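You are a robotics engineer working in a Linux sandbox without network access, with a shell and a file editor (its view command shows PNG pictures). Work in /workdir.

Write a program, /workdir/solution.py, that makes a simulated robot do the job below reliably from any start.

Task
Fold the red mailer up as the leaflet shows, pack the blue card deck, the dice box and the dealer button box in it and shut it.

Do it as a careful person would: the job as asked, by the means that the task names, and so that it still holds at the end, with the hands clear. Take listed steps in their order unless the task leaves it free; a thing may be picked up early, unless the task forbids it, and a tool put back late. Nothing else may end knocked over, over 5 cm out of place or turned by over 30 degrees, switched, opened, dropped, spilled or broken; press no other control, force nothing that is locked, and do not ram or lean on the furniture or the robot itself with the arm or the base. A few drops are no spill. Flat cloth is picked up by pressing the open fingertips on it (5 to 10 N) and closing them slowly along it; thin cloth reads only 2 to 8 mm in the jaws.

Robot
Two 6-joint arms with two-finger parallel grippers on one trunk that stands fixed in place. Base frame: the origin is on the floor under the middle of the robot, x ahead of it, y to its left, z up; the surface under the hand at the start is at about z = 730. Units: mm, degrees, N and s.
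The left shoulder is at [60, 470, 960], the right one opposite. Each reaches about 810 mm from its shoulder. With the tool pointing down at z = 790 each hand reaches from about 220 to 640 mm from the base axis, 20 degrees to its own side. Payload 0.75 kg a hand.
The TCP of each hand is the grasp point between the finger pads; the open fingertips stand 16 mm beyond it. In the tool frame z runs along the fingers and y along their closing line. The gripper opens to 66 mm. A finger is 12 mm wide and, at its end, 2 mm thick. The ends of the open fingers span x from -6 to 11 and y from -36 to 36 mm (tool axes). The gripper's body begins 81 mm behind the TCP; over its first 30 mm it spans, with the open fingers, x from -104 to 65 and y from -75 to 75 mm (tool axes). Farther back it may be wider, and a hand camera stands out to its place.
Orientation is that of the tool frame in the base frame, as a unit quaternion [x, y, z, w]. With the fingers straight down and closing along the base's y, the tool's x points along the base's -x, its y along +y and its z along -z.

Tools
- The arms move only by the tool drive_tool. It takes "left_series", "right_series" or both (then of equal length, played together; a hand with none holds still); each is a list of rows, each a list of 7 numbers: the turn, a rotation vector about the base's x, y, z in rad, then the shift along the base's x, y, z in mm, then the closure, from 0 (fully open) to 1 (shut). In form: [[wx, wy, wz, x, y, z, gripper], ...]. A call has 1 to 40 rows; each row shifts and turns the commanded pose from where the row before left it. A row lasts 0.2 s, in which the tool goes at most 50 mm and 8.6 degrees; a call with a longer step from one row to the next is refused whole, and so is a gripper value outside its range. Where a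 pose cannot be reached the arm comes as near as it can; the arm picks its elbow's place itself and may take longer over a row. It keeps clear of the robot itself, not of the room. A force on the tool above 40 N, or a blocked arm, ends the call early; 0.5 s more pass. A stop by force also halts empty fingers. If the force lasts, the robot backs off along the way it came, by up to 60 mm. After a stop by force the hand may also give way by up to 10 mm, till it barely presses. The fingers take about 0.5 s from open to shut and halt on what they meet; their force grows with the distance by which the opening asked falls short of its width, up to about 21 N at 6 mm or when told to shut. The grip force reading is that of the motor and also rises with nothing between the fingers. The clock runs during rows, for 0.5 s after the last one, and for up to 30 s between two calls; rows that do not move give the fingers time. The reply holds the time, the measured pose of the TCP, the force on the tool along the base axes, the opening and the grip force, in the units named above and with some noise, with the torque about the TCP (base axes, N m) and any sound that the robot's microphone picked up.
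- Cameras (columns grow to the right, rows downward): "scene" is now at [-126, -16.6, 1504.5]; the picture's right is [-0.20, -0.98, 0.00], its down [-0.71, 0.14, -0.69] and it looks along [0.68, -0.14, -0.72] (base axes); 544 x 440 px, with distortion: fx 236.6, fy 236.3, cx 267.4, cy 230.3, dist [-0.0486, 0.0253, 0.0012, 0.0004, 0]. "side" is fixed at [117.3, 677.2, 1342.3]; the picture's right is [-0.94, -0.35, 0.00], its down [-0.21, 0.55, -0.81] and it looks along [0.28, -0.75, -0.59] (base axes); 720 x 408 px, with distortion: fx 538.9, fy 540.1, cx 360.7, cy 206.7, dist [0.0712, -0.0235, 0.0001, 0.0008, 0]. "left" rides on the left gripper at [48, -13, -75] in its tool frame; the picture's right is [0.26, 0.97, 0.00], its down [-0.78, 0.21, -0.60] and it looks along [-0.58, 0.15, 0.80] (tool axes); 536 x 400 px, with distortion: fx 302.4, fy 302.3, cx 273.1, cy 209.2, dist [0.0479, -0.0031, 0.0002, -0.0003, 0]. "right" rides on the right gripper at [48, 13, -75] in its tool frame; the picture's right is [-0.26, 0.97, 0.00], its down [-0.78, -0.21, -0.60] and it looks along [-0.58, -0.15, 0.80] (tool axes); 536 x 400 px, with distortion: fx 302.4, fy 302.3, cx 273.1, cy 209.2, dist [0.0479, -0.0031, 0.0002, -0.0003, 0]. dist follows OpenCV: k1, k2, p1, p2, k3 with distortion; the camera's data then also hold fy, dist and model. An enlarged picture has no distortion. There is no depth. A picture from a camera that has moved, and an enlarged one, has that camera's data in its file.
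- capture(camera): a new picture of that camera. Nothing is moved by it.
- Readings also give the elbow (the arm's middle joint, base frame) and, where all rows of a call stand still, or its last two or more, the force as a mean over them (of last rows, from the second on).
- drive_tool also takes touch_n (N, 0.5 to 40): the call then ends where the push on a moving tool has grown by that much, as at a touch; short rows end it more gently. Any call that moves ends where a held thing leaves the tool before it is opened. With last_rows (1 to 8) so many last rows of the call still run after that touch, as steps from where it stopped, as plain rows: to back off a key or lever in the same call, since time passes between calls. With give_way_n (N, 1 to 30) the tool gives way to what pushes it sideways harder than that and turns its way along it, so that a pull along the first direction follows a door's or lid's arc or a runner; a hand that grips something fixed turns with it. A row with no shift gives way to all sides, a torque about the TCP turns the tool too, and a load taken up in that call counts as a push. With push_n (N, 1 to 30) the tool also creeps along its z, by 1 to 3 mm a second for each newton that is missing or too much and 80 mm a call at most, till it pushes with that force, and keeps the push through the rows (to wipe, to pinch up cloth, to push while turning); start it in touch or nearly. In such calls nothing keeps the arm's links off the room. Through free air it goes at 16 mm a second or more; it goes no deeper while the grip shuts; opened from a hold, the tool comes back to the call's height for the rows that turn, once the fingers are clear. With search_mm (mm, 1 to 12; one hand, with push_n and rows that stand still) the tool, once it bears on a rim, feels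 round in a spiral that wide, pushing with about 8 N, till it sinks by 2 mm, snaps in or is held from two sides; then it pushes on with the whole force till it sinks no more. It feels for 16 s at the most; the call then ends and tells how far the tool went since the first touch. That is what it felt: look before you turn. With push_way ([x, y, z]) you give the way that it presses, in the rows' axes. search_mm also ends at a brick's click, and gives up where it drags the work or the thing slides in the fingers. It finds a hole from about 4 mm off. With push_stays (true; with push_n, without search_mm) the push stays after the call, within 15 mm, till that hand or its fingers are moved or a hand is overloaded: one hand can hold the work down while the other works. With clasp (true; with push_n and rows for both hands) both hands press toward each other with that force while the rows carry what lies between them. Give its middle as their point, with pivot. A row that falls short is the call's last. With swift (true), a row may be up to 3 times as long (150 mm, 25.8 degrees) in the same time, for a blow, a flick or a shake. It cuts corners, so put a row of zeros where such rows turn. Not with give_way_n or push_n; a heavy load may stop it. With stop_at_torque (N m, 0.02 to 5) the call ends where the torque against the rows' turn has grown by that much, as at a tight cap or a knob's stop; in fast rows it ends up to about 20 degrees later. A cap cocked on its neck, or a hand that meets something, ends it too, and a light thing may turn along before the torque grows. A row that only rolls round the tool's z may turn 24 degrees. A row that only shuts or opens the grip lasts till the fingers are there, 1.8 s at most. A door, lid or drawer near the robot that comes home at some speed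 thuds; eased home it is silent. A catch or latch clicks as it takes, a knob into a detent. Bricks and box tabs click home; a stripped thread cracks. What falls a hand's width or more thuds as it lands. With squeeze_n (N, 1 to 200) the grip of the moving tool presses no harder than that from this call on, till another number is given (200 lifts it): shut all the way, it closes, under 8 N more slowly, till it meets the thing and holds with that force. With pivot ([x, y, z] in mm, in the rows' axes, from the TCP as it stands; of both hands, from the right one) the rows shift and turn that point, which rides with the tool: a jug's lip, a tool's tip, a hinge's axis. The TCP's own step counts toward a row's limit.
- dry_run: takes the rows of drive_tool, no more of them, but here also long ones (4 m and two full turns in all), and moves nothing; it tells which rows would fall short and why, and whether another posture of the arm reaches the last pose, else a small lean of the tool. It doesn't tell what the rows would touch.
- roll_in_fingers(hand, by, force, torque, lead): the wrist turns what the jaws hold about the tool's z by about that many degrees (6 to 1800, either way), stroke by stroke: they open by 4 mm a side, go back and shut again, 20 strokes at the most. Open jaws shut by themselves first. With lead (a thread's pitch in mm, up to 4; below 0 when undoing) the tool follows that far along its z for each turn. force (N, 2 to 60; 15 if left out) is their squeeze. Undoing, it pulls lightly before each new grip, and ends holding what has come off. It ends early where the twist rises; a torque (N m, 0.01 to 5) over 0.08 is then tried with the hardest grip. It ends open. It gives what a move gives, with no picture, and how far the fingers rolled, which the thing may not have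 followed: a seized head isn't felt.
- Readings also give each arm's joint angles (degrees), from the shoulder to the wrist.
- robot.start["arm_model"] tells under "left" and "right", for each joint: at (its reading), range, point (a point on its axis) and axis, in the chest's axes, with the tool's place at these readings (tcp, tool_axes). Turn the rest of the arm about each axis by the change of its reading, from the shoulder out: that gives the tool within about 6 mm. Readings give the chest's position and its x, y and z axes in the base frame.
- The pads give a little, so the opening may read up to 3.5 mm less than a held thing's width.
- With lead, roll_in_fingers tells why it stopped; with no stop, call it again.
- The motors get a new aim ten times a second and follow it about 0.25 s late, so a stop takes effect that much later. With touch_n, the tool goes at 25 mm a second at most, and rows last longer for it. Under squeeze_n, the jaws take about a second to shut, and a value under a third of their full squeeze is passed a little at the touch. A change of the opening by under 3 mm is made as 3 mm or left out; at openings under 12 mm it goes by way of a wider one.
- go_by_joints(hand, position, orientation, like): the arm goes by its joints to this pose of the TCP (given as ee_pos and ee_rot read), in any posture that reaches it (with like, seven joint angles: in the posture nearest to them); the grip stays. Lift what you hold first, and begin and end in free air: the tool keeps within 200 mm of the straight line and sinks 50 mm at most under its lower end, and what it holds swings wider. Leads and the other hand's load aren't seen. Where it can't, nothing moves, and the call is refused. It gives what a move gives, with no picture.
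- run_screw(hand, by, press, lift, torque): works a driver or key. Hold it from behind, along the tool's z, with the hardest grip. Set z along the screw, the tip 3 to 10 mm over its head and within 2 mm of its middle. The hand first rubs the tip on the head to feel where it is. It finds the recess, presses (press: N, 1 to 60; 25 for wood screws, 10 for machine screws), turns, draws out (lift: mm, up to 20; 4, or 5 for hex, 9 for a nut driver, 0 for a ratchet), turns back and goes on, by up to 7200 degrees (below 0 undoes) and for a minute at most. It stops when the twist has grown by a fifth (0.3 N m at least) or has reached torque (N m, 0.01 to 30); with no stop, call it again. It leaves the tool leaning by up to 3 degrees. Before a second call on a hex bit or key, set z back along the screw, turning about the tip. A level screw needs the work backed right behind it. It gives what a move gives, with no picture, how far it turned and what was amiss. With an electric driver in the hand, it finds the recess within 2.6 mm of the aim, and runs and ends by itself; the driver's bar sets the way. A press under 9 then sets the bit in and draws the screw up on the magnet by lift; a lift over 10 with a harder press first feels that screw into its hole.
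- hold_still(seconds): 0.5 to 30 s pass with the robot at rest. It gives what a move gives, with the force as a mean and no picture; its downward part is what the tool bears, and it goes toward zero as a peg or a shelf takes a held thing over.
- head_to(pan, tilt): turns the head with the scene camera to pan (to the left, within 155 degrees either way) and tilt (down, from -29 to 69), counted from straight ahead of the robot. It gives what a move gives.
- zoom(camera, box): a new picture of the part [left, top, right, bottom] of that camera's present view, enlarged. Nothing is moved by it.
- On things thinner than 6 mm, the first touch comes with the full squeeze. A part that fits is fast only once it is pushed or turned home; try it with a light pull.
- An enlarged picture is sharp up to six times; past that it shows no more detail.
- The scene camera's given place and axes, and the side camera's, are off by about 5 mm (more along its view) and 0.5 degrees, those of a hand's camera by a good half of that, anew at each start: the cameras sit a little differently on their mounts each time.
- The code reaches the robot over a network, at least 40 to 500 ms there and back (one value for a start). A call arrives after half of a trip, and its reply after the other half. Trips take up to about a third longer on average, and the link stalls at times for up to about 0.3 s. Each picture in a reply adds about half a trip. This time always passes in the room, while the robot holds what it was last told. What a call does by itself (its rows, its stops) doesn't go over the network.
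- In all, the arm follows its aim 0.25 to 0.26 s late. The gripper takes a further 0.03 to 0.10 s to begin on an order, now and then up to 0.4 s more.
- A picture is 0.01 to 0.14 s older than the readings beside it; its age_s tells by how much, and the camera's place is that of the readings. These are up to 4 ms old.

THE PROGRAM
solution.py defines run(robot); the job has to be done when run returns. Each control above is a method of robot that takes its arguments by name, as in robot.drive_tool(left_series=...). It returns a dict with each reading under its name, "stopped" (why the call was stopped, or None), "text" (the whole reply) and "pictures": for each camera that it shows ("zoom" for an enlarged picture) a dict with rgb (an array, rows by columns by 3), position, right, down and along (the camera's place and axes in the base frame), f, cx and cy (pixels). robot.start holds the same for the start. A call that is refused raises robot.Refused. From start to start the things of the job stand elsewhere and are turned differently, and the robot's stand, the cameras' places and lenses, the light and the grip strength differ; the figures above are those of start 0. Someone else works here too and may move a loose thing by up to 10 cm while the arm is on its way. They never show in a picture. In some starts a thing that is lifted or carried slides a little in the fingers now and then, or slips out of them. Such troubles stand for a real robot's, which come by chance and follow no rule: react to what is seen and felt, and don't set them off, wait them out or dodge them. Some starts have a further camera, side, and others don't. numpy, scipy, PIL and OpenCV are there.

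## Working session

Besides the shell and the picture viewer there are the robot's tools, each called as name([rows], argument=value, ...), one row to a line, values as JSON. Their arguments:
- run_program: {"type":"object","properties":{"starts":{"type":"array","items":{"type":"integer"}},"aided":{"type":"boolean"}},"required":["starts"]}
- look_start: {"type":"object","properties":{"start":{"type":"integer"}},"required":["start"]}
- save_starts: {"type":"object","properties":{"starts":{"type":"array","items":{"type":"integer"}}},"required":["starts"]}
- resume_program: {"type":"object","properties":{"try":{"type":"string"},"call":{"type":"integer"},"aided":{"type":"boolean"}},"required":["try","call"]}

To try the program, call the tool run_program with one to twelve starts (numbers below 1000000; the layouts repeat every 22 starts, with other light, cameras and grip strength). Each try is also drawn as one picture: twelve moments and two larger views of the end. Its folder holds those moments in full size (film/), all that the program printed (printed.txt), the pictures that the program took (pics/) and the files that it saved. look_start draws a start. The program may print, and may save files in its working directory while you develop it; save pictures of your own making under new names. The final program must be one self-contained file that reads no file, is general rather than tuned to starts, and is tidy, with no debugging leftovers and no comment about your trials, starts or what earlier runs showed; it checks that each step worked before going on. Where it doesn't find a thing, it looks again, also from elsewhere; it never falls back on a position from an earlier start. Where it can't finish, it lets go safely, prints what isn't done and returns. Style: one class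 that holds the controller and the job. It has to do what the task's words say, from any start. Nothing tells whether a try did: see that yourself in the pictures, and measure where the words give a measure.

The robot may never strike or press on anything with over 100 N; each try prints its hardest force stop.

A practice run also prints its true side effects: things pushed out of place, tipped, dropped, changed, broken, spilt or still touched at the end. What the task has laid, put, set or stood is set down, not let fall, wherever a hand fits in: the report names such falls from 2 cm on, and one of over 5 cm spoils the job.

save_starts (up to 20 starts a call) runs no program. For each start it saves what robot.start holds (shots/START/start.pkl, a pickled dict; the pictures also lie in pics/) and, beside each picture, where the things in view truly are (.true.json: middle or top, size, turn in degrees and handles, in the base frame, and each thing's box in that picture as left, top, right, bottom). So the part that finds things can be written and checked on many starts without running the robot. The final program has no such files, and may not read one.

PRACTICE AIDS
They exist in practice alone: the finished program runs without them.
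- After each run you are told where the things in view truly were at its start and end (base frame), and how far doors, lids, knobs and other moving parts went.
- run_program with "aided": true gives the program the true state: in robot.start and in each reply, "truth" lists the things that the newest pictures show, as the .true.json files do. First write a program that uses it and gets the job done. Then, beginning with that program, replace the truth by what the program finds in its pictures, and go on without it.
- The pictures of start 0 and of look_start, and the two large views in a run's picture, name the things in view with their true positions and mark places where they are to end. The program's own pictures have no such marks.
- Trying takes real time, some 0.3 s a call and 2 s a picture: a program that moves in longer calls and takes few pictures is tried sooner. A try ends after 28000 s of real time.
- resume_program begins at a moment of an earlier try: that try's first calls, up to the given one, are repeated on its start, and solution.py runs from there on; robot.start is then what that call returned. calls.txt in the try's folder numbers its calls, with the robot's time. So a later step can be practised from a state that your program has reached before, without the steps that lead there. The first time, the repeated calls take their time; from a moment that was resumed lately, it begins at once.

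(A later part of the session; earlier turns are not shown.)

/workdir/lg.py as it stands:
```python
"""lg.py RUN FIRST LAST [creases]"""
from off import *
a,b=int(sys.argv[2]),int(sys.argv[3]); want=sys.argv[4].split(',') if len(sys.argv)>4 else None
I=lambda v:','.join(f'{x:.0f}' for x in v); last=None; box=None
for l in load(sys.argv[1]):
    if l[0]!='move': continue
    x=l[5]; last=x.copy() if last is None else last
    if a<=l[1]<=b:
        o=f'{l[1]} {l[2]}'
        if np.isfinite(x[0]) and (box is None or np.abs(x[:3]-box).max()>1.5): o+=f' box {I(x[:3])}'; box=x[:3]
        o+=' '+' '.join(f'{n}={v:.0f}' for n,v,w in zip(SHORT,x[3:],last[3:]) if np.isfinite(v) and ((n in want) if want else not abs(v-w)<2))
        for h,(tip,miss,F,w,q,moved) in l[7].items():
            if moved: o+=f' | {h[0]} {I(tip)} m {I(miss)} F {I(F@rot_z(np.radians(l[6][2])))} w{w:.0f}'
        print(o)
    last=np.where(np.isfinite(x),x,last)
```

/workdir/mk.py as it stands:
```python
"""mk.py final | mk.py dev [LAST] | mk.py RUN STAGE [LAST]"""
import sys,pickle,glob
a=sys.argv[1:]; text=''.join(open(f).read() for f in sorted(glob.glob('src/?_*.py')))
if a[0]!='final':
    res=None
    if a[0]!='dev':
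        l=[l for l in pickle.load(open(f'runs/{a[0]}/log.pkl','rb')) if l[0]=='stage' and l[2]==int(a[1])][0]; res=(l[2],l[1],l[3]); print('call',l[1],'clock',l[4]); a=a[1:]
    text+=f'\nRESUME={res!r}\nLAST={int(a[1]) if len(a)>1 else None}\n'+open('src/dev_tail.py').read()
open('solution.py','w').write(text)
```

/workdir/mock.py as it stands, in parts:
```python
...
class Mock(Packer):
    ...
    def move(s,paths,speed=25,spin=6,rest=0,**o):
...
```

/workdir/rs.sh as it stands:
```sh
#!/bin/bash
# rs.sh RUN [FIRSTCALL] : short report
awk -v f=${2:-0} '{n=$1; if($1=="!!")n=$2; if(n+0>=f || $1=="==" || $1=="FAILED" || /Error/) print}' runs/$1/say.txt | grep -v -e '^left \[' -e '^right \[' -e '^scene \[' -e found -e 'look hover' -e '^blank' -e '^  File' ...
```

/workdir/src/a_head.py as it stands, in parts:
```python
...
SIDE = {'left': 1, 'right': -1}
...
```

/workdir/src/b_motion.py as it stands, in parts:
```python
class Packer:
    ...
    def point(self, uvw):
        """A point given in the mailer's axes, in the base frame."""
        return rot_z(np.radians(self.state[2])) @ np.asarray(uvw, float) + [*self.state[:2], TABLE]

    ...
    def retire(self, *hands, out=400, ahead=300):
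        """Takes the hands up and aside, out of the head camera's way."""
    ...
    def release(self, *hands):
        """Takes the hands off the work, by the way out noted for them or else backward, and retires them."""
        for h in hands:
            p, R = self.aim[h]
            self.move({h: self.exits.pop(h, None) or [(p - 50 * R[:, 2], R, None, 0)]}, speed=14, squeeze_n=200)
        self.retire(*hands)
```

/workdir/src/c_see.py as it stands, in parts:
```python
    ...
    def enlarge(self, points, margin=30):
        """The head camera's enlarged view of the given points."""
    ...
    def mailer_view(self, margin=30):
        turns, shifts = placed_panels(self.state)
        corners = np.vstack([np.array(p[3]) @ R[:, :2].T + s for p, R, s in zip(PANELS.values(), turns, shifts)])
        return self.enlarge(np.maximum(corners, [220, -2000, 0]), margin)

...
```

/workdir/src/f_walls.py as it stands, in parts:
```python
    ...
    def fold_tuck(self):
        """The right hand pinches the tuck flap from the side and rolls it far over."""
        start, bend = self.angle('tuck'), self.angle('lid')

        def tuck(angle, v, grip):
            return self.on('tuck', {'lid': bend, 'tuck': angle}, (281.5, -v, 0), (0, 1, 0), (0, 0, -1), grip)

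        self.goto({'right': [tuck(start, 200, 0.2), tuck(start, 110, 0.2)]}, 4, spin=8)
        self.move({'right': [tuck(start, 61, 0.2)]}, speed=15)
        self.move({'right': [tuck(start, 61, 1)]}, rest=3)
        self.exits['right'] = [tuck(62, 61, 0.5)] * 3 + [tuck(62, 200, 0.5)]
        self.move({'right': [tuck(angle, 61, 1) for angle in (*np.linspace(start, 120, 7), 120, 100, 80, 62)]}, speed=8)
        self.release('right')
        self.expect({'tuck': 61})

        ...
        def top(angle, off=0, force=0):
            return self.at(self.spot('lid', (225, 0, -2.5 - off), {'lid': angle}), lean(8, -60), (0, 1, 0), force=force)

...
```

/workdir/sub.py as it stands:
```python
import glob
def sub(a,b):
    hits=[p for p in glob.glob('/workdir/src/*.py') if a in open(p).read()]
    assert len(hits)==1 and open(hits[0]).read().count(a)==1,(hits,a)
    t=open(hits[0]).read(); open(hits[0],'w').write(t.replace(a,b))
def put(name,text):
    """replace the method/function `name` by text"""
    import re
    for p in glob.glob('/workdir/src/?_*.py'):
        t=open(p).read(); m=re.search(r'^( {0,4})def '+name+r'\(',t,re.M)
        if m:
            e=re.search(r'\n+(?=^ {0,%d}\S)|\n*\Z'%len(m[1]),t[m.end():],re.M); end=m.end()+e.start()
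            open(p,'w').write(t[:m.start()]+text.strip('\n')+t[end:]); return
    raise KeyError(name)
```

View /tmp/a.png

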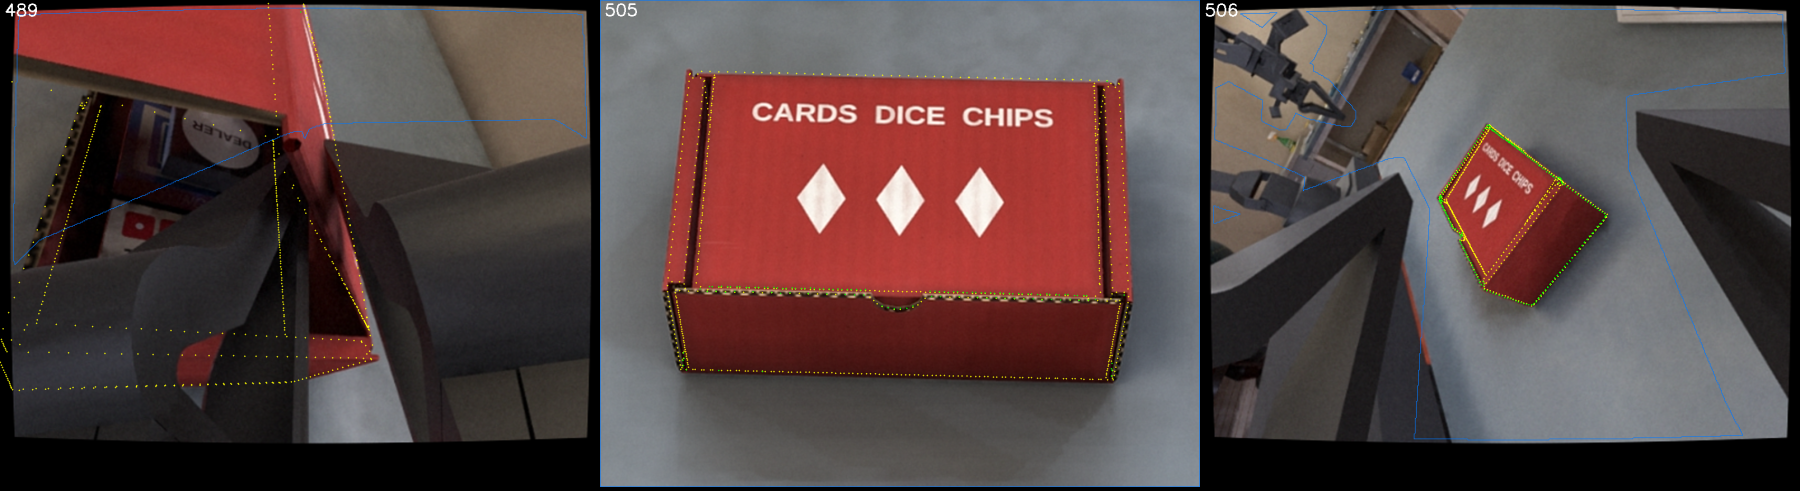

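```bash
cd /workdir
python - <<'E'
from sub import *
sub("""        return self.enlarge(np.maximum(corners, [220, -2000, 0]), margin)""",
"""        corners = np.vstack([corners, *(self.point((0, 0, 0)) + [0, 200 * s, 0] for s in SIDE.values())])
        return self.enlarge(np.maximum(corners, [220, -2000, 0]), margin)""")
sub("""        self.release('right')
        self.exits['left'] = [top(90), top(90, 60)]""","""        self.move({'right': self.exits.pop('right')}, speed=45)
        self.retire('right')
        self.exits['left'] = [top(90), top(90, 60)]""")
E
python mk.py dev
```

```text
(no output)
```

run_program(starts=[7,1,2,4,5,6], aided=true)

```text
start 7: the program ran to its end; ended at 1113 s after 480 calls; force stops 9, the hardest at 40 N; side effects: none; picture: runs/057_start7/film.png
truly, at the start (base frame, mm): red mailer middle [352.0, 54.0, 731.0], turned -130.0 degrees; blue card deck middle [563.0, 269.0, 739.0], turned 141.0 degrees; red mailer inside top [355.0, 51.0, 733.0], turned -130.0 degrees; dice box middle [571.0, -299.0, 739.0], turned -64.0 degrees; dealer button box middle [320.0, -342.0, 738.0], turned 137.0 degrees; red mailer right lid wing middle [423.0, -150.0, 731.0], turned to 0.0 degrees (shut 90.0, open 0.0); red mailer right back ear middle [345.0, -98.0, 731.0], turned to 0.0 degrees (shut 90.0, open 0.0); red mailer front wall middle [280.0, 113.0, 731.0], turned to 0.0 degrees (shut 90.0, open 0.0); red mailer right front ear middle [204.0, 19.0, 731.0], turned to -0.0 degrees (shut 90.0, open 0.0); red mailer right outer wall middle [268.0, -48.0, 731.0], turned to -0.0 degrees (shut 90.0, open 0.0); red mailer right inner wall middle [220.0, -106.0, 731.0], turned to 0.0 degrees (shut 90.0, open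 0.0); red mailer right wall top middle [244.0, -77.0, 731.0], turned to 0.0 degrees (shut 90.0, open 0.0); red mailer back wall middle [424.0, -6.0, 731.0], turned to -0.0 degrees (shut 90.0, open 0.0); red mailer left front ear middle [359.0, 206.0, 731.0], turned to -0.0 degrees (shut 90.0, open 0.0); red mailer left outer wall middle [436.0, 156.0, 731.0], turned to -0.0 degrees (shut 90.0, open 0.0); red mailer lid middle [494.0, -64.0, 731.0], turned to -0.0 degrees (shut 90.0, open 0.0)
truly, at the end (base frame, mm): red mailer middle [374.0, 8.0, 731.0], turned -90.0 degrees; blue card deck middle [545.0, 397.0, 739.0], turned 89.0 degrees; red mailer inside top [378.0, 8.0, 733.0], turned -90.0 degrees; dice box middle [540.0, -348.0, 739.0], turned 0.0 degrees; dealer button box middle [535.0, -449.0, 738.0], turned 179.0 degrees; red mailer left inner wall middle [375.0, 135.0, 821.0], turned to 14.8 degrees (shut 90.0, open 0.0); red mailer left wall top middle [375.0, 150.0, 787.0], turned to 50.2 degrees (shut 90.0, open 0.0); red mailer left lid wing middle [441.0, 120.0, 857.0], turned to 0.2 degrees (shut 90.0, open 0.0); red mailer right lid wing middle [439.0, -104.0, 857.0], turned to 0.1 degrees (shut 90.0, open 0.0); red mailer left outer wall middle [375.0, 129.0, 758.0], turned to 49.8 degrees (shut 90.0, open 0.0); red mailer left front ear middle [342.0, 105.0, 764.0], turned to 86.5 degrees (shut 90.0, open 0.0); red mailer right wall top middle [373.0, -87.0, 800.0], turned to 86.0 degrees (shut 90.0, open 0.0); red mailer left back ear middle [408.0, 105.0, 764.0], turned to 86.1 degrees (shut 90.0, open 0.0); red mailer right front ear middle [340.0, -86.0, 764.0], turned to 89.5 degrees (shut 90.0, open 0.0); red mailer right outer wall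 middle [373.0, -90.0, 766.0], turned to 89.6 degrees (shut 90.0, open 0.0); red mailer right inner wall middle [373.0, -83.0, 767.0], turned to 93.3 degrees (shut 90.0, open 0.0)
truly, parts that move: red mailer right lid wing turns from 90 (shut) to 0 (open) degrees: 0 at the start, 0 to 0.2 on the way, 0.1 at the end; red mailer right back ear turns from 90 (shut) to 0 (open) degrees: 0 at the start, -14.6 to 157.8 on the way, 89.5 at the end; red mailer front wall turns from 90 (shut) to 0 (open) degrees: 0 at the start, 0 to 158.4 on the way, 89.7 at the end; red mailer right front ear turns from 90 (shut) to 0 (open) degrees: -0 at the start, -68.5 to 162.9 on the way, 89.5 at the end; red mailer right outer wall turns from 90 (shut) to 0 (open) degrees: -0 at the start, -0.1 to 90.3 on the way, 89.6 at the end; red mailer right inner wall turns from 90 (shut) to 0 (open) degrees: 0 at the start, -0.2 to 111.2 on the way, 93.3 at the end; red mailer right wall top turns from 90 (shut) to 0 (open) degrees: 0 at the start, -1.2 to 98.4 on the way, 86 at the end; red mailer back wall turns from 90 (shut) to 0 (open) degrees: -0 at the start, -0.1 to 142.4 on the way, 89.3 at the end
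FAILED 8 RuntimeError: no attempt worked

start 1: the program ran to its end; ended at 1033 s after 471 calls; force stops 0; side effects: none; picture: runs/057_start1/film.png
truly, at the start (base frame, mm): red mailer middle [331.0, -42.0, 731.0], turned -110.0 degrees; blue card deck middle [550.0, 213.0, 739.0], turned 22.0 degrees; red mailer inside top [335.0, -43.0, 733.0], turned -110.0 degrees; dice box middle [581.0, -295.0, 739.0], turned 27.0 degrees; dealer button box middle [440.0, -313.0, 738.0], turned -1.0 degrees; red mailer right back ear middle [375.0, -188.0, 731.0], turned to 0.0 degrees (shut 90.0, open 0.0); red mailer left front ear middle [288.0, 104.0, 731.0], turned to -0.0 degrees (shut 90.0, open 0.0); red mailer right lid wing middle [466.0, -211.0, 731.0], turned to 0.0 degrees (shut 90.0, open 0.0); red mailer right wall top middle [273.0, -201.0, 731.0], turned to 0.0 degrees (shut 90.0, open 0.0); red mailer front wall middle [245.0, -10.0, 731.0], turned to 0.0 degrees (shut 90.0, open 0.0); red mailer right inner wall middle [260.0, -236.0, 731.0], turned to 0.0 degrees (shut 90.0, open 0.0); red mailer left outer wall middle [377.0, 82.0, 731.0], turned to -0.0 degrees (shut 90.0, open 0.0); red mailer right outer wall middle [286.0, -166.0, 731.0], turned to -0.0 degrees (shut 90.0, open 0.0); red mailer left wall top middle [390.0, 117.0, 731.0], turned to 0.0 degrees (shut 90.0, open 0.0); red mailer left inner wall middle [403.0, 152.0, 731.0], turned to 0.0 degrees (shut 90.0, open 0.0); red mailer back wall middle [419.0, -74.0, 731.0], turned to -0.0 degrees (shut 90.0, open 0.0)
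truly, at the end (base frame, mm): red mailer middle [398.0, -10.0, 731.0], turned -95.0 degrees; blue card deck middle [395.0, 16.0, 742.0], turned 86.0 degrees; red mailer inside top [402.0, -10.0, 733.0], turned -95.0 degrees; dice box middle [397.0, -48.0, 742.0], turned -5.0 degrees; dealer button box middle [401.0, 16.0, 759.0], turned -3.0 degrees; red mailer right wall top middle [390.0, -105.0, 799.0], turned to 92.3 degrees (shut 90.0, open 0.0); red mailer right front ear middle [357.0, -102.0, 765.0], turned to 89.5 degrees (shut 90.0, open 0.0); red mailer right outer wall middle [390.0, -108.0, 766.0], turned to 89.6 degrees (shut 90.0, open 0.0); red mailer left wall top middle [406.0, 85.0, 799.0], turned to 93.9 degrees (shut 90.0, open 0.0); red mailer right inner wall middle [390.0, -101.0, 766.0], turned to 87.0 degrees (shut 90.0, open 0.0); red mailer left front ear middle [373.0, 88.0, 765.0], turned to 89.5 degrees (shut 90.0, open 0.0); red mailer right lid wing middle [392.0, -91.0, 773.0], turned to 103.2 degrees (shut 90.0, open 0.0); red mailer left outer wall middle [407.0, 88.0, 766.0], turned to 89.6 degrees (shut 90.0, open 0.0); red mailer left inner wall middle [406.0, 81.0, 766.0], turned to 85.5 degrees (shut 90.0, open 0.0); red mailer left lid wing middle [407.0, 75.0, 772.0], turned to 93.4 degrees (shut 90.0, open 0.0); red mailer left back ear middle [438.0, 82.0, 764.0], turned to 89.5 degrees (shut 90.0, open 0.0)
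truly, parts that move: red mailer right back ear turns from 90 (shut) to 0 (open) degrees: 0 at the start, -22.8 to 162.3 on the way, 89.5 at the end; red mailer left front ear turns from 90 (shut) to 0 (open) degrees: -0 at the start, -67 to 164.8 on the way, 89.5 at the end; red mailer right lid wing turns from 90 (shut) to 0 (open) degrees: 0 at the start, 0 to 172 on the way, 103.2 at the end; red mailer right wall top turns from 90 (shut) to 0 (open) degrees: 0 at the start, -1.3 to 97.9 on the way, 92.3 at the end; red mailer front wall turns from 90 (shut) to 0 (open) degrees: 0 at the start, 0 to 157.9 on the way, 89.2 at the end; red mailer right inner wall turns from 90 (shut) to 0 (open) degrees: 0 at the start, -0.2 to 111.3 on the way, 87 at the end; red mailer left outer wall turns from 90 (shut) to 0 (open) degrees: -0 at the start, -0.1 to 90.4 on the way, 89.6 at the end; red mailer right outer wall turns from 90 (shut) to 0 (open) degrees: -0 at the start, -0 to 90.3 on the way, 89.6 at the end

start 2: the program ran to its end; ended at 220 s after 154 calls; force stops 0; side effects: none; picture: runs/057_start2/film.png
truly, at the start (base frame, mm): red mailer middle [296.0, -7.0, 731.0], turned -60.0 degrees; blue card deck middle [459.0, 239.0, 739.0], turned 41.0 degrees; red mailer inside top [299.0, -5.0, 733.0], turned -60.0 degrees; dice box middle [395.0, -288.0, 739.0], turned 5.0 degrees; dealer button box middle [574.0, -313.0, 738.0], turned 63.0 degrees; red mailer back wall middle [377.0, 39.0, 731.0], turned to -0.0 degrees (shut 90.0, open 0.0); red mailer left back ear middle [315.0, 144.0, 731.0], turned to 0.0 degrees (shut 90.0, open 0.0); red mailer lid middle [456.0, 84.0, 731.0], turned to -0.0 degrees (shut 90.0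, open 0.0); red mailer left outer wall middle [230.0, 108.0, 731.0], turned to -0.0 degrees (shut 90.0, open 0.0); red mailer left lid wing middle [401.0, 182.0, 731.0], turned to 0.0 degrees (shut 90.0, open 0.0); red mailer left wall top middle [212.0, 141.0, 731.0], turned to 0.0 degrees (shut 90.0, open 0.0); red mailer right back ear middle [435.0, -67.0, 731.0], turned to 0.0 degrees (shut 90.0, open 0.0); red mailer front wall middle [215.0, -53.0, 731.0], turned to 0.0 degrees (shut 90.0, open 0.0); red mailer right lid wing middle [512.0, -13.0, 731.0], turned to 0.0 degrees (shut 90.0, open 0.0); red mailer right outer wall middle [361.0, -122.0, 731.0], turned to -0.0 degrees (shut 90.0, open 0.0); red mailer left inner wall middle [194.0, 173.0, 731.0], turned to 0.0 degrees (shut 90.0, open 0.0)
truly, at the end (base frame, mm): red mailer middle [296.0, -7.0, 731.0], turned -60.0 degrees; blue card deck middle [537.0, 400.0, 739.0], turned 90.0 degrees; red mailer inside top [299.0, -5.0, 733.0], turned -60.0 degrees; dice box middle [395.0, -288.0, 739.0], turned 5.0 degrees; dealer button box middle [574.0, -313.0, 738.0], turned 63.0 degrees; red mailer right inner wall middle [397.0, -187.0, 731.0], turned to 0.0 degrees (shut 90.0, open 0.0); red mailer left lid wing middle [401.0, 182.0, 731.0], turned to 0.0 degrees (shut 90.0, open 0.0); red mailer right front ear middle [276.0, -158.0, 731.0], turned to -0.0 degrees (shut 90.0, open 0.0); red mailer left inner wall middle [194.0, 173.0, 731.0], turned to 0.0 degrees (shut 90.0, open 0.0); red mailer left back ear middle [315.0, 144.0, 731.0], turned to 0.0 degrees (shut 90.0, open 0.0); red mailer right wall top middle [379.0, -155.0, 731.0], turned to 0.0 degrees (shut 90.0, open 0.0); red mailer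 left wall top middle [212.0, 141.0, 731.0], turned to 0.0 degrees (shut 90.0, open 0.0); red mailer right outer wall middle [361.0, -122.0, 731.0], turned to -0.0 degrees (shut 90.0, open 0.0); red mailer left outer wall middle [230.0, 108.0, 731.0], turned to -0.0 degrees (shut 90.0, open 0.0); red mailer lid middle [456.0, 84.0, 731.0], turned to -0.0 degrees (shut 90.0, open 0.0); red mailer front wall middle [215.0, -53.0, 731.0], turned to 0.0 degrees (shut 90.0, open 0.0)
truly, parts that move: red mailer back wall turns from 90 (shut) to 0 (open) degrees: -0 at the start, -0 to -0 on the way, -0 at the end; red mailer left back ear turns from 90 (shut) to 0 (open) degrees: 0 at the start, 0 to 0 on the way, 0 at the end; red mailer lid turns from 90 (shut) to 0 (open) degrees: -0 at the start, -0 to -0 on the way, -0 at the end; red mailer left outer wall turns from 90 (shut) to 0 (open) degrees: -0 at the start, -0 to -0 on the way, -0 at the end; red mailer left lid wing turns from 90 (shut) to 0 (open) degrees: 0 at the start, 0 to 0 on the way, 0 at the end; red mailer left wall top turns from 90 (shut) to 0 (open) degrees: 0 at the start, 0 to 0 on the way, 0 at the end; red mailer right back ear turns from 90 (shut) to 0 (open) degrees: 0 at the start, 0 to 0 on the way, 0 at the end; red mailer front wall turns from 90 (shut) to 0 (open) degrees: 0 at the start, 0 to 0 on the way, 0 at the end
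FAILED 1 RuntimeError: no attempt worked

start 4: the program ran to its end; ended at 1085 s after 440 calls; force stops 1, the hardest at 40 N; side effects: none; picture: runs/057_start4/film.png
truly, at the start (base frame, mm): red mailer middle [273.0, -51.0, 731.0], turned -110.0 degrees; blue card deck middle [570.0, 262.0, 739.0], turned -48.0 degrees; red mailer inside top [277.0, -52.0, 733.0], turned -110.0 degrees; dice box middle [559.0, -289.0, 739.0], turned 116.0 degrees; dealer button box middle [305.0, -308.0, 738.0], turned 23.0 degrees; red mailer left wall top middle [331.0, 109.0, 731.0], turned to 0.0 degrees (shut 90.0, open 0.0); red mailer left outer wall middle [319.0, 74.0, 731.0], turned to -0.0 degrees (shut 90.0, open 0.0); red mailer left inner wall middle [344.0, 143.0, 731.0], turned to 0.0 degrees (shut 90.0, open 0.0); red mailer left back ear middle [401.0, 32.0, 731.0], turned to 0.0 degrees (shut 90.0, open 0.0); red mailer left front ear middle [229.0, 95.0, 731.0], turned to -0.0 degrees (shut 90.0, open 0.0); red mailer right lid wing middle [408.0, -220.0, 731.0], turned to 0.0 degrees (shut 90.0, open 0.0); red mailer right back ear middle [318.0, -196.0, 731.0], turned to 0.0 degrees (shut 90.0, open 0.0); red mailer back wall middle [361.0, -83.0, 731.0], turned to -0.0 degrees (shut 90.0, open 0.0); red mailer left lid wing middle [485.0, -8.0, 731.0], turned to 0.0 degrees (shut 90.0, open 0.0); red mailer front wall middle [186.0, -19.0, 731.0], turned to 0.0 degrees (shut 90.0, open 0.0); red mailer lid middle [447.0, -114.0, 731.0], turned to -0.0 degrees (shut 90.0, open 0.0)
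truly, at the end (base frame, mm): red mailer middle [358.0, 0.0, 731.0], turned -92.0 degrees; blue card deck middle [359.0, 28.0, 742.0], turned -91.0 degrees; red mailer inside top [362.0, 0.0, 733.0], turned -92.0 degrees; dice box middle [356.0, -39.0, 742.0], turned 178.0 degrees; dealer button box middle [529.0, -462.0, 738.0], turned 3.0 degrees; red mailer right lid wing middle [423.0, -115.0, 856.0], turned to 0.3 degrees (shut 90.0, open 0.0); red mailer left lid wing middle [430.0, 110.0, 856.0], turned to 0.2 degrees (shut 90.0, open 0.0); red mailer left wall top middle [361.0, 95.0, 799.0], turned to 94.6 degrees (shut 90.0, open 0.0); red mailer right wall top middle [355.0, -95.0, 799.0], turned to 93.2 degrees (shut 90.0, open 0.0); red mailer left back ear middle [393.0, 94.0, 764.0], turned to 89.5 degrees (shut 90.0, open 0.0); red mailer right back ear middle [388.0, -96.0, 764.0], turned to 89.5 degrees (shut 90.0, open 0.0); red mailer left outer wall middle [361.0, 98.0, 766.0], turned to 89.6 degrees (shut 90.0, open 0.0); red mailer right outer wall middle [355.0, -99.0, 766.0], turned to 89.6 degrees (shut 90.0, open 0.0); red mailer left inner wall middle [361.0, 91.0, 765.0], turned to 84.7 degrees (shut 90.0, open 0.0); red mailer right inner wall middle [355.0, -92.0, 766.0], turned to 86.2 degrees (shut 90.0, open 0.0); red mailer left front ear middle [328.0, 96.0, 765.0], turned to 89.5 degrees (shut 90.0, open 0.0)
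truly, parts that move: red mailer left wall top turns from 90 (shut) to 0 (open) degrees: 0 at the start, -0.4 to 99.5 on the way, 94.6 at the end; red mailer left outer wall turns from 90 (shut) to 0 (open) degrees: -0 at the start, -0.2 to 90.4 on the way, 89.6 at the end; red mailer left inner wall turns from 90 (shut) to 0 (open) degrees: 0 at the start, 0 to 108.2 on the way, 84.7 at the end; red mailer left back ear turns from 90 (shut) to 0 (open) degrees: 0 at the start, -22.4 to 162.4 on the way, 89.5 at the end; red mailer left front ear turns from 90 (shut) to 0 (open) degrees: -0 at the start, -65.3 to 165.9 on the way, 89.5 at the end; red mailer right lid wing turns from 90 (shut) to 0 (open) degrees: 0 at the start, 0 to 0.4 on the way, 0.3 at the end; red mailer right back ear turns from 90 (shut) to 0 (open) degrees: 0 at the start, -22.4 to 160.7 on the way, 89.5 at the end; red mailer back wall turns from 90 (shut) to 0 (open) degrees: -0 at the start, -0.1 to 145.5 on the way, 90.4 at the end
FAILED 10 RuntimeError: the dice box is not found

start 5: the program ran to its end; ended at 1131 s after 483 calls; force stops 0; side effects: none; picture: runs/057_start5/film.png
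truly, at the start (base frame, mm): red mailer middle [291.0, -51.0, 731.0], turned -91.0 degrees; blue card deck middle [526.0, 190.0, 739.0], turned 115.0 degrees; red mailer inside top [295.0, -51.0, 733.0], turned -91.0 degrees; dice box middle [440.0, -354.0, 739.0], turned 151.0 degrees; dealer button box middle [477.0, -251.0, 738.0], turned 68.0 degrees; red mailer left back ear middle [385.0, 69.0, 731.0], turned to 0.0 degrees (shut 90.0, open 0.0); red mailer left outer wall middle [293.0, 82.0, 731.0], turned to -0.0 degrees (shut 90.0, open 0.0); red mailer left wall top middle [294.0, 119.0, 731.0], turned to 0.0 degrees (shut 90.0, open 0.0); red mailer left inner wall middle [294.0, 156.0, 731.0], turned to 0.0 degrees (shut 90.0, open 0.0); red mailer back wall middle [384.0, -52.0, 731.0], turned to -0.0 degrees (shut 90.0, open 0.0); red mailer left lid wing middle [477.0, 59.0, 731.0], turned to 0.0 degrees (shut 90.0, open 0.0); red mailer left front ear middle [201.0, 72.0, 731.0], turned to -0.0 degrees (shut 90.0, open 0.0); red mailer lid middle [476.0, -53.0, 731.0], turned to -0.0 degrees (shut 90.0, open 0.0); red mailer front wall middle [198.0, -50.0, 731.0], turned to 0.0 degrees (shut 90.0, open 0.0); red mailer right back ear middle [381.0, -173.0, 731.0], turned to 0.0 degrees (shut 90.0, open 0.0); red mailer tuck flap middle [563.0, -55.0, 731.0], turned to -0.0 degrees (shut 90.0, open 0.0)
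truly, at the end (base frame, mm): red mailer middle [383.0, -9.0, 731.0], turned -95.0 degrees; blue card deck middle [382.0, 16.0, 742.0], turned 84.0 degrees; red mailer inside top [387.0, -9.0, 733.0], turned -95.0 degrees; dice box middle [377.0, -46.0, 742.0], turned 176.0 degrees; dealer button box middle [388.0, 19.0, 759.0], turned 84.0 degrees; red mailer right wall top middle [374.0, -103.0, 799.0], turned to 92.0 degrees (shut 90.0, open 0.0); red mailer right outer wall middle [374.0, -107.0, 766.0], turned to 89.6 degrees (shut 90.0, open 0.0); red mailer right front ear middle [341.0, -100.0, 765.0], turned to 89.5 degrees (shut 90.0, open 0.0); red mailer left wall top middle [391.0, 86.0, 799.0], turned to 93.3 degrees (shut 90.0, open 0.0); red mailer right inner wall middle [374.0, -100.0, 766.0], turned to 87.4 degrees (shut 90.0, open 0.0); red mailer right back ear middle [406.0, -106.0, 764.0], turned to 89.5 degrees (shut 90.0, open 0.0); red mailer left front ear middle [358.0, 89.0, 765.0], turned to 89.5 degrees (shut 90.0, open 0.0); red mailer right lid wing middle [376.0, -89.0, 773.0], turned to 103.2 degrees (shut 90.0, open 0.0); red mailer left outer wall middle [392.0, 90.0, 766.0], turned to 89.6 degrees (shut 90.0, open 0.0); red mailer left inner wall middle [391.0, 82.0, 766.0], turned to 86.1 degrees (shut 90.0, open 0.0); red mailer left lid wing middle [392.0, 77.0, 772.0], turned to 92.3 degrees (shut 90.0, open 0.0)
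truly, parts that move: red mailer left back ear turns from 90 (shut) to 0 (open) degrees: 0 at the start, -18.5 to 156.7 on the way, 89.5 at the end; red mailer left outer wall turns from 90 (shut) to 0 (open) degrees: -0 at the start, -0 to 90.4 on the way, 89.6 at the end; red mailer left wall top turns from 90 (shut) to 0 (open) degrees: 0 at the start, -1.5 to 99.8 on the way, 93.3 at the end; red mailer left inner wall turns from 90 (shut) to 0 (open) degrees: 0 at the start, -0.1 to 106.4 on the way, 86.1 at the end; red mailer back wall turns from 90 (shut) to 0 (open) degrees: -0 at the start, -0 to 144.1 on the way, 91.1 at the end; red mailer left lid wing turns from 90 (shut) to 0 (open) degrees: 0 at the start, 0 to 172 on the way, 92.3 at the end; red mailer left front ear turns from 90 (shut) to 0 (open) degrees: -0 at the start, -65.7 to 165.7 on the way, 89.5 at the end; red mailer lid turns from 90 (shut) to 0 (open) degrees: -0 at the start, -31.3 to 91.2 on the way, 91.2 at the end

start 6: the program ran to its end; ended at 292 s after 158 calls; force stops 0; side effects: none; picture: runs/057_start6/film.png
truly, at the start (base frame, mm): red mailer middle [277.0, -158.0, 731.0], turned -60.0 degrees; blue card deck middle [453.0, 101.0, 739.0], turned 60.0 degrees; red mailer inside top [280.0, -156.0, 733.0], turned -60.0 degrees; dice box middle [528.0, -331.0, 739.0], turned 83.0 degrees; dealer button box middle [400.0, -409.0, 738.0], turned 23.0 degrees; red mailer left back ear middle [295.0, -7.0, 731.0], turned to 0.0 degrees (shut 90.0, open 0.0); red mailer left outer wall middle [211.0, -44.0, 731.0], turned to -0.0 degrees (shut 90.0, open 0.0); red mailer left wall top middle [192.0, -11.0, 731.0], turned to 0.0 degrees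 (shut 90.0, open 0.0); red mailer left lid wing middle [380.0, 32.0, 731.0], turned to 0.0 degrees (shut 90.0, open 0.0); red mailer back wall middle [358.0, -111.0, 731.0], turned to -0.0 degrees (shut 90.0, open 0.0); red mailer left inner wall middle [173.0, 20.0, 731.0], turned to 0.0 degrees (shut 90.0, open 0.0); red mailer right inner wall middle [381.0, -337.0, 731.0], turned to 0.0 degrees (shut 90.0, open 0.0); red mailer lid middle [437.0, -66.0, 731.0], turned to -0.0 degrees (shut 90.0, open 0.0); red mailer right wall top middle [362.0, -305.0, 731.0], turned to 0.0 degrees (shut 90.0, open 0.0); red mailer left front ear middle [137.0, -99.0, 731.0], turned to -0.0 degrees (shut 90.0, open 0.0); red mailer right outer wall middle [344.0, -273.0, 731.0], turned to -0.0 degrees (shut 90.0, open 0.0)
truly, at the end (base frame, mm): red mailer middle [277.0, -158.0, 731.0], turned -60.0 degrees; blue card deck middle [551.0, 392.0, 739.0], turned 90.0 degrees; red mailer inside top [280.0, -156.0, 733.0], turned -60.0 degrees; dice box middle [528.0, -331.0, 739.0], turned 83.0 degrees; dealer button box middle [472.0, -407.0, 738.0], turned 8.0 degrees; red mailer right front ear middle [259.0, -309.0, 731.0], turned to -0.0 degrees (shut 90.0, open 0.0); red mailer right inner wall middle [381.0, -337.0, 731.0], turned to 0.0 degrees (shut 90.0, open 0.0); red mailer right wall top middle [362.0, -305.0, 731.0], turned to 0.0 degrees (shut 90.0, open 0.0); red mailer right outer wall middle [344.0, -273.0, 731.0], turned to -0.0 degrees (shut 90.0, open 0.0); red mailer right back ear middle [417.0, -217.0, 731.0], turned to 0.0 degrees (shut 90.0, open 0.0); red mailer front wall middle [197.0, -205.0, 731.0], turned to 0.0 degrees (shut 90.0, open 0.0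); red mailer back wall middle [358.0, -111.0, 731.0], turned to -0.0 degrees (shut 90.0, open 0.0); red mailer right lid wing middle [493.0, -163.0, 731.0], turned to 0.0 degrees (shut 90.0, open 0.0); red mailer left front ear middle [137.0, -99.0, 731.0], turned to -0.0 degrees (shut 90.0, open 0.0); red mailer lid middle [437.0, -66.0, 731.0], turned to -0.0 degrees (shut 90.0, open 0.0); red mailer left outer wall middle [211.0, -44.0, 731.0], turned to -0.0 degrees (shut 90.0, open 0.0)
truly, parts that move: red mailer left back ear turns from 90 (shut) to 0 (open) degrees: 0 at the start, 0 to 0 on the way, 0 at the end; red mailer left outer wall turns from 90 (shut) to 0 (open) degrees: -0 at the start, -0 to -0 on the way, -0 at the end; red mailer left wall top turns from 90 (shut) to 0 (open) degrees: 0 at the start, 0 to 0 on the way, 0 at the end; red mailer left lid wing turns from 90 (shut) to 0 (open) degrees: 0 at the start, 0 to 0 on the way, 0 at the end; red mailer back wall turns from 90 (shut) to 0 (open) degrees: -0 at the start, -0 to -0 on the way, -0 at the end; red mailer left inner wall turns from 90 (shut) to 0 (open) degrees: 0 at the start, 0 to 0 on the way, 0 at the end; red mailer right inner wall turns from 90 (shut) to 0 (open) degrees: 0 at the start, 0 to 0 on the way, 0 at the end; red mailer lid turns from 90 (shut) to 0 (open) degrees: -0 at the start, -0 to -0 on the way, -0 at the end
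FAILED 1 RuntimeError: no attempt worked
```

```bash
cd /workdir; for s in 1 5; do ./rs.sh 057_start$s | grep -e == -e look_at_lid | cut -c1-90 | tail -4; done; grep -v -e '^left' -e '^right' -e '^scene' runs/057_start2/say.txt | cut -c1-150 | head -16; python lg.py 057_start2 56 75 F | cut -c1-110; grep found runs/057_start6/say.txt | cut -c1-120 | head -14
```

```text
== 13 shutting the lid call 440 real 678
 443 t949 look_at_lid [0.84] [377.1 -2.2 1. ] err [-1.9 0.8 -0. ] F=89 B=89 LID=-10(+3) TK
 470 t1027 look_at_lid [0.84] [396.2 -8.3 -4.4] err [-1.8 1.7 0.6] F=89 B=89 LID=92 TK=82(
== END call 471 real 742
== 13 shutting the lid call 448 real 709
 451 t1040 look_at_lid [0.88] [359.8 2.7 1. ] err [-5.2 1.7 0. ] F=89 B=89 LID=-2 TK=56 LF
 482 t1124 look_at_lid [0.85] [377.7 -7.2 -5. ] err [-5.3 1.8 -0. ] F=89 B=89 LID=93 TK=83
== END call 483 real 779
== 0 finding the mailer call 0 real 0
blank True [296.4  -8.   28.9] true [296.  -7.  30.]
blank True [296.5  -7.8  28.9] true [296.  -7.  30.]
== 1 clearing the table call 37 real 57
38 found blue card deck [462.6 237.  130. ] ([459.0, 239.0, 739.0], 41.0, 0)
39 found dice box [ 394.1 -291.1    4. ] ([395.0, -288.0, 739.0], 5.0, 0)
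40 found dealer button box [ 573.2 -318.    62. ] ([574.0, -313.0, 738.0], 63.0, 0)
  !! 49 goto 552 ['stopped in row 10 (left hand): the held thing left the tool; the commanded pose is now the measured one']
54 found blue card deck [518.5 333.  164. ] ([515.0, 336.0, 739.0], 75.0, 0)
55 found dice box [ 394.1 -291.1    4. ] ([395.0, -288.0, 739.0], 5.0, 0)
56 found dealer button box [ 573.2 -318.    62. ] ([574.0, -313.0, 738.0], 63.0, 0)
70 found blue card deck [541.5 396.    0. ] ([537.0, 400.0, 739.0], 90.0, 0)
71 found dice box [ 394.1 -291.1    4. ] ([395.0, -288.0, 739.0], 5.0, 0)
72 found dealer button box [ 573.2 -318.    62. ] ([574.0, -313.0, 738.0], 63.0, 0)
81 found blue card deck [541.5 396.    0. ] ([537.0, 400.0, 739.0], 90.0, 0)
82 found dice box [ 394.1 -291.1    4. ] ([395.0, -288.0, 739.0], 5.0, 0)
57 pick box 296,-7,30  | l 325,223,103 m -4,2,-2 F -6,6,0 w66
58 pick  | l 331,219,105 m 2,-1,0 F -8,6,-0 w66
60 pick  | l 346,204,43 m -0,0,1 F -7,6,2 w66
62 pick  | l 357,193,27 m -0,0,-0 F -7,7,4 w66
63 pick  | l 359,191,4 m 1,-1,0 F -7,5,3 w66
64 pick  | l 360,191,4 m 3,-1,0 F -4,4,5 w57
65 pick  | l 359,193,17 m 1,0,-3 F 2,-2,-7 w57
66 clear_table F=0 | l 411,244,34 m 0,4,-2 F -8,6,1 w57
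67 clear_table F=0 | l 409,234,4 m -1,-5,0 F -8,6,3 w57
68 release F=0 | l 410,235,43 m -0,-5,-2 F -1,-0,-5 w66
69 retire  | l 202,349,185 m 2,-6,1 F 6,-4,1 w66
73 pick F=0 | r -78,-286,102 m -3,-1,-3 F -8,-1,1 w58
75 pick F=0 | r -60,-289,45 m 1,0,3 F -8,1,2 w58
38 found blue card deck [450.1 104.8 150. ] ([453.0, 101.0, 739.0], 60.0, 0)
39 found dice box [ 528.6 -327.8   84. ] ([528.0, -331.0, 739.0], 83.0, 0)
40 found dealer button box [ 401.7 -406.9   24. ] ([400.0, -409.0, 738.0], 23.0, 0)
55 found blue card deck [546. 394.   0.] ([551.0, 392.0, 739.0], 90.0, 0)
56 found dice box [ 528.6 -327.8   84. ] ([528.0, -331.0, 739.0], 83.0, 0)
57 found dealer button box [ 401.7 -406.9   24. ] ([400.0, -409.0, 738.0], 23.0, 0)
72 found blue card deck [546. 394.   0.] ([551.0, 392.0, 739.0], 90.0, 0)
73 found dice box [ 528.6 -327.8   84. ] ([528.0, -331.0, 739.0], 83.0, 0)
74 found dealer button box [ 399.5 -407.1   32. ] ([397.0, -409.0, 738.0], 30.0, 0)
81 found blue card deck [546. 394.   0.] ([551.0, 392.0, 739.0], 90.0, 0)
82 found dice box [ 528.6 -327.8   84. ] ([528.0, -331.0, 739.0], 83.0, 0)
83 found dealer button box [ 481.9 -406.9   30. ] ([480.0, -410.0, 738.0], 30.0, 0)
96 found blue card deck [546. 394.   0.] ([551.0, 392.0, 739.0], 90.0, 0)
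97 found dice box [ 528.6 -327.8   84. ] ([528.0, -331.0, 739.0], 83.0, 0)
```

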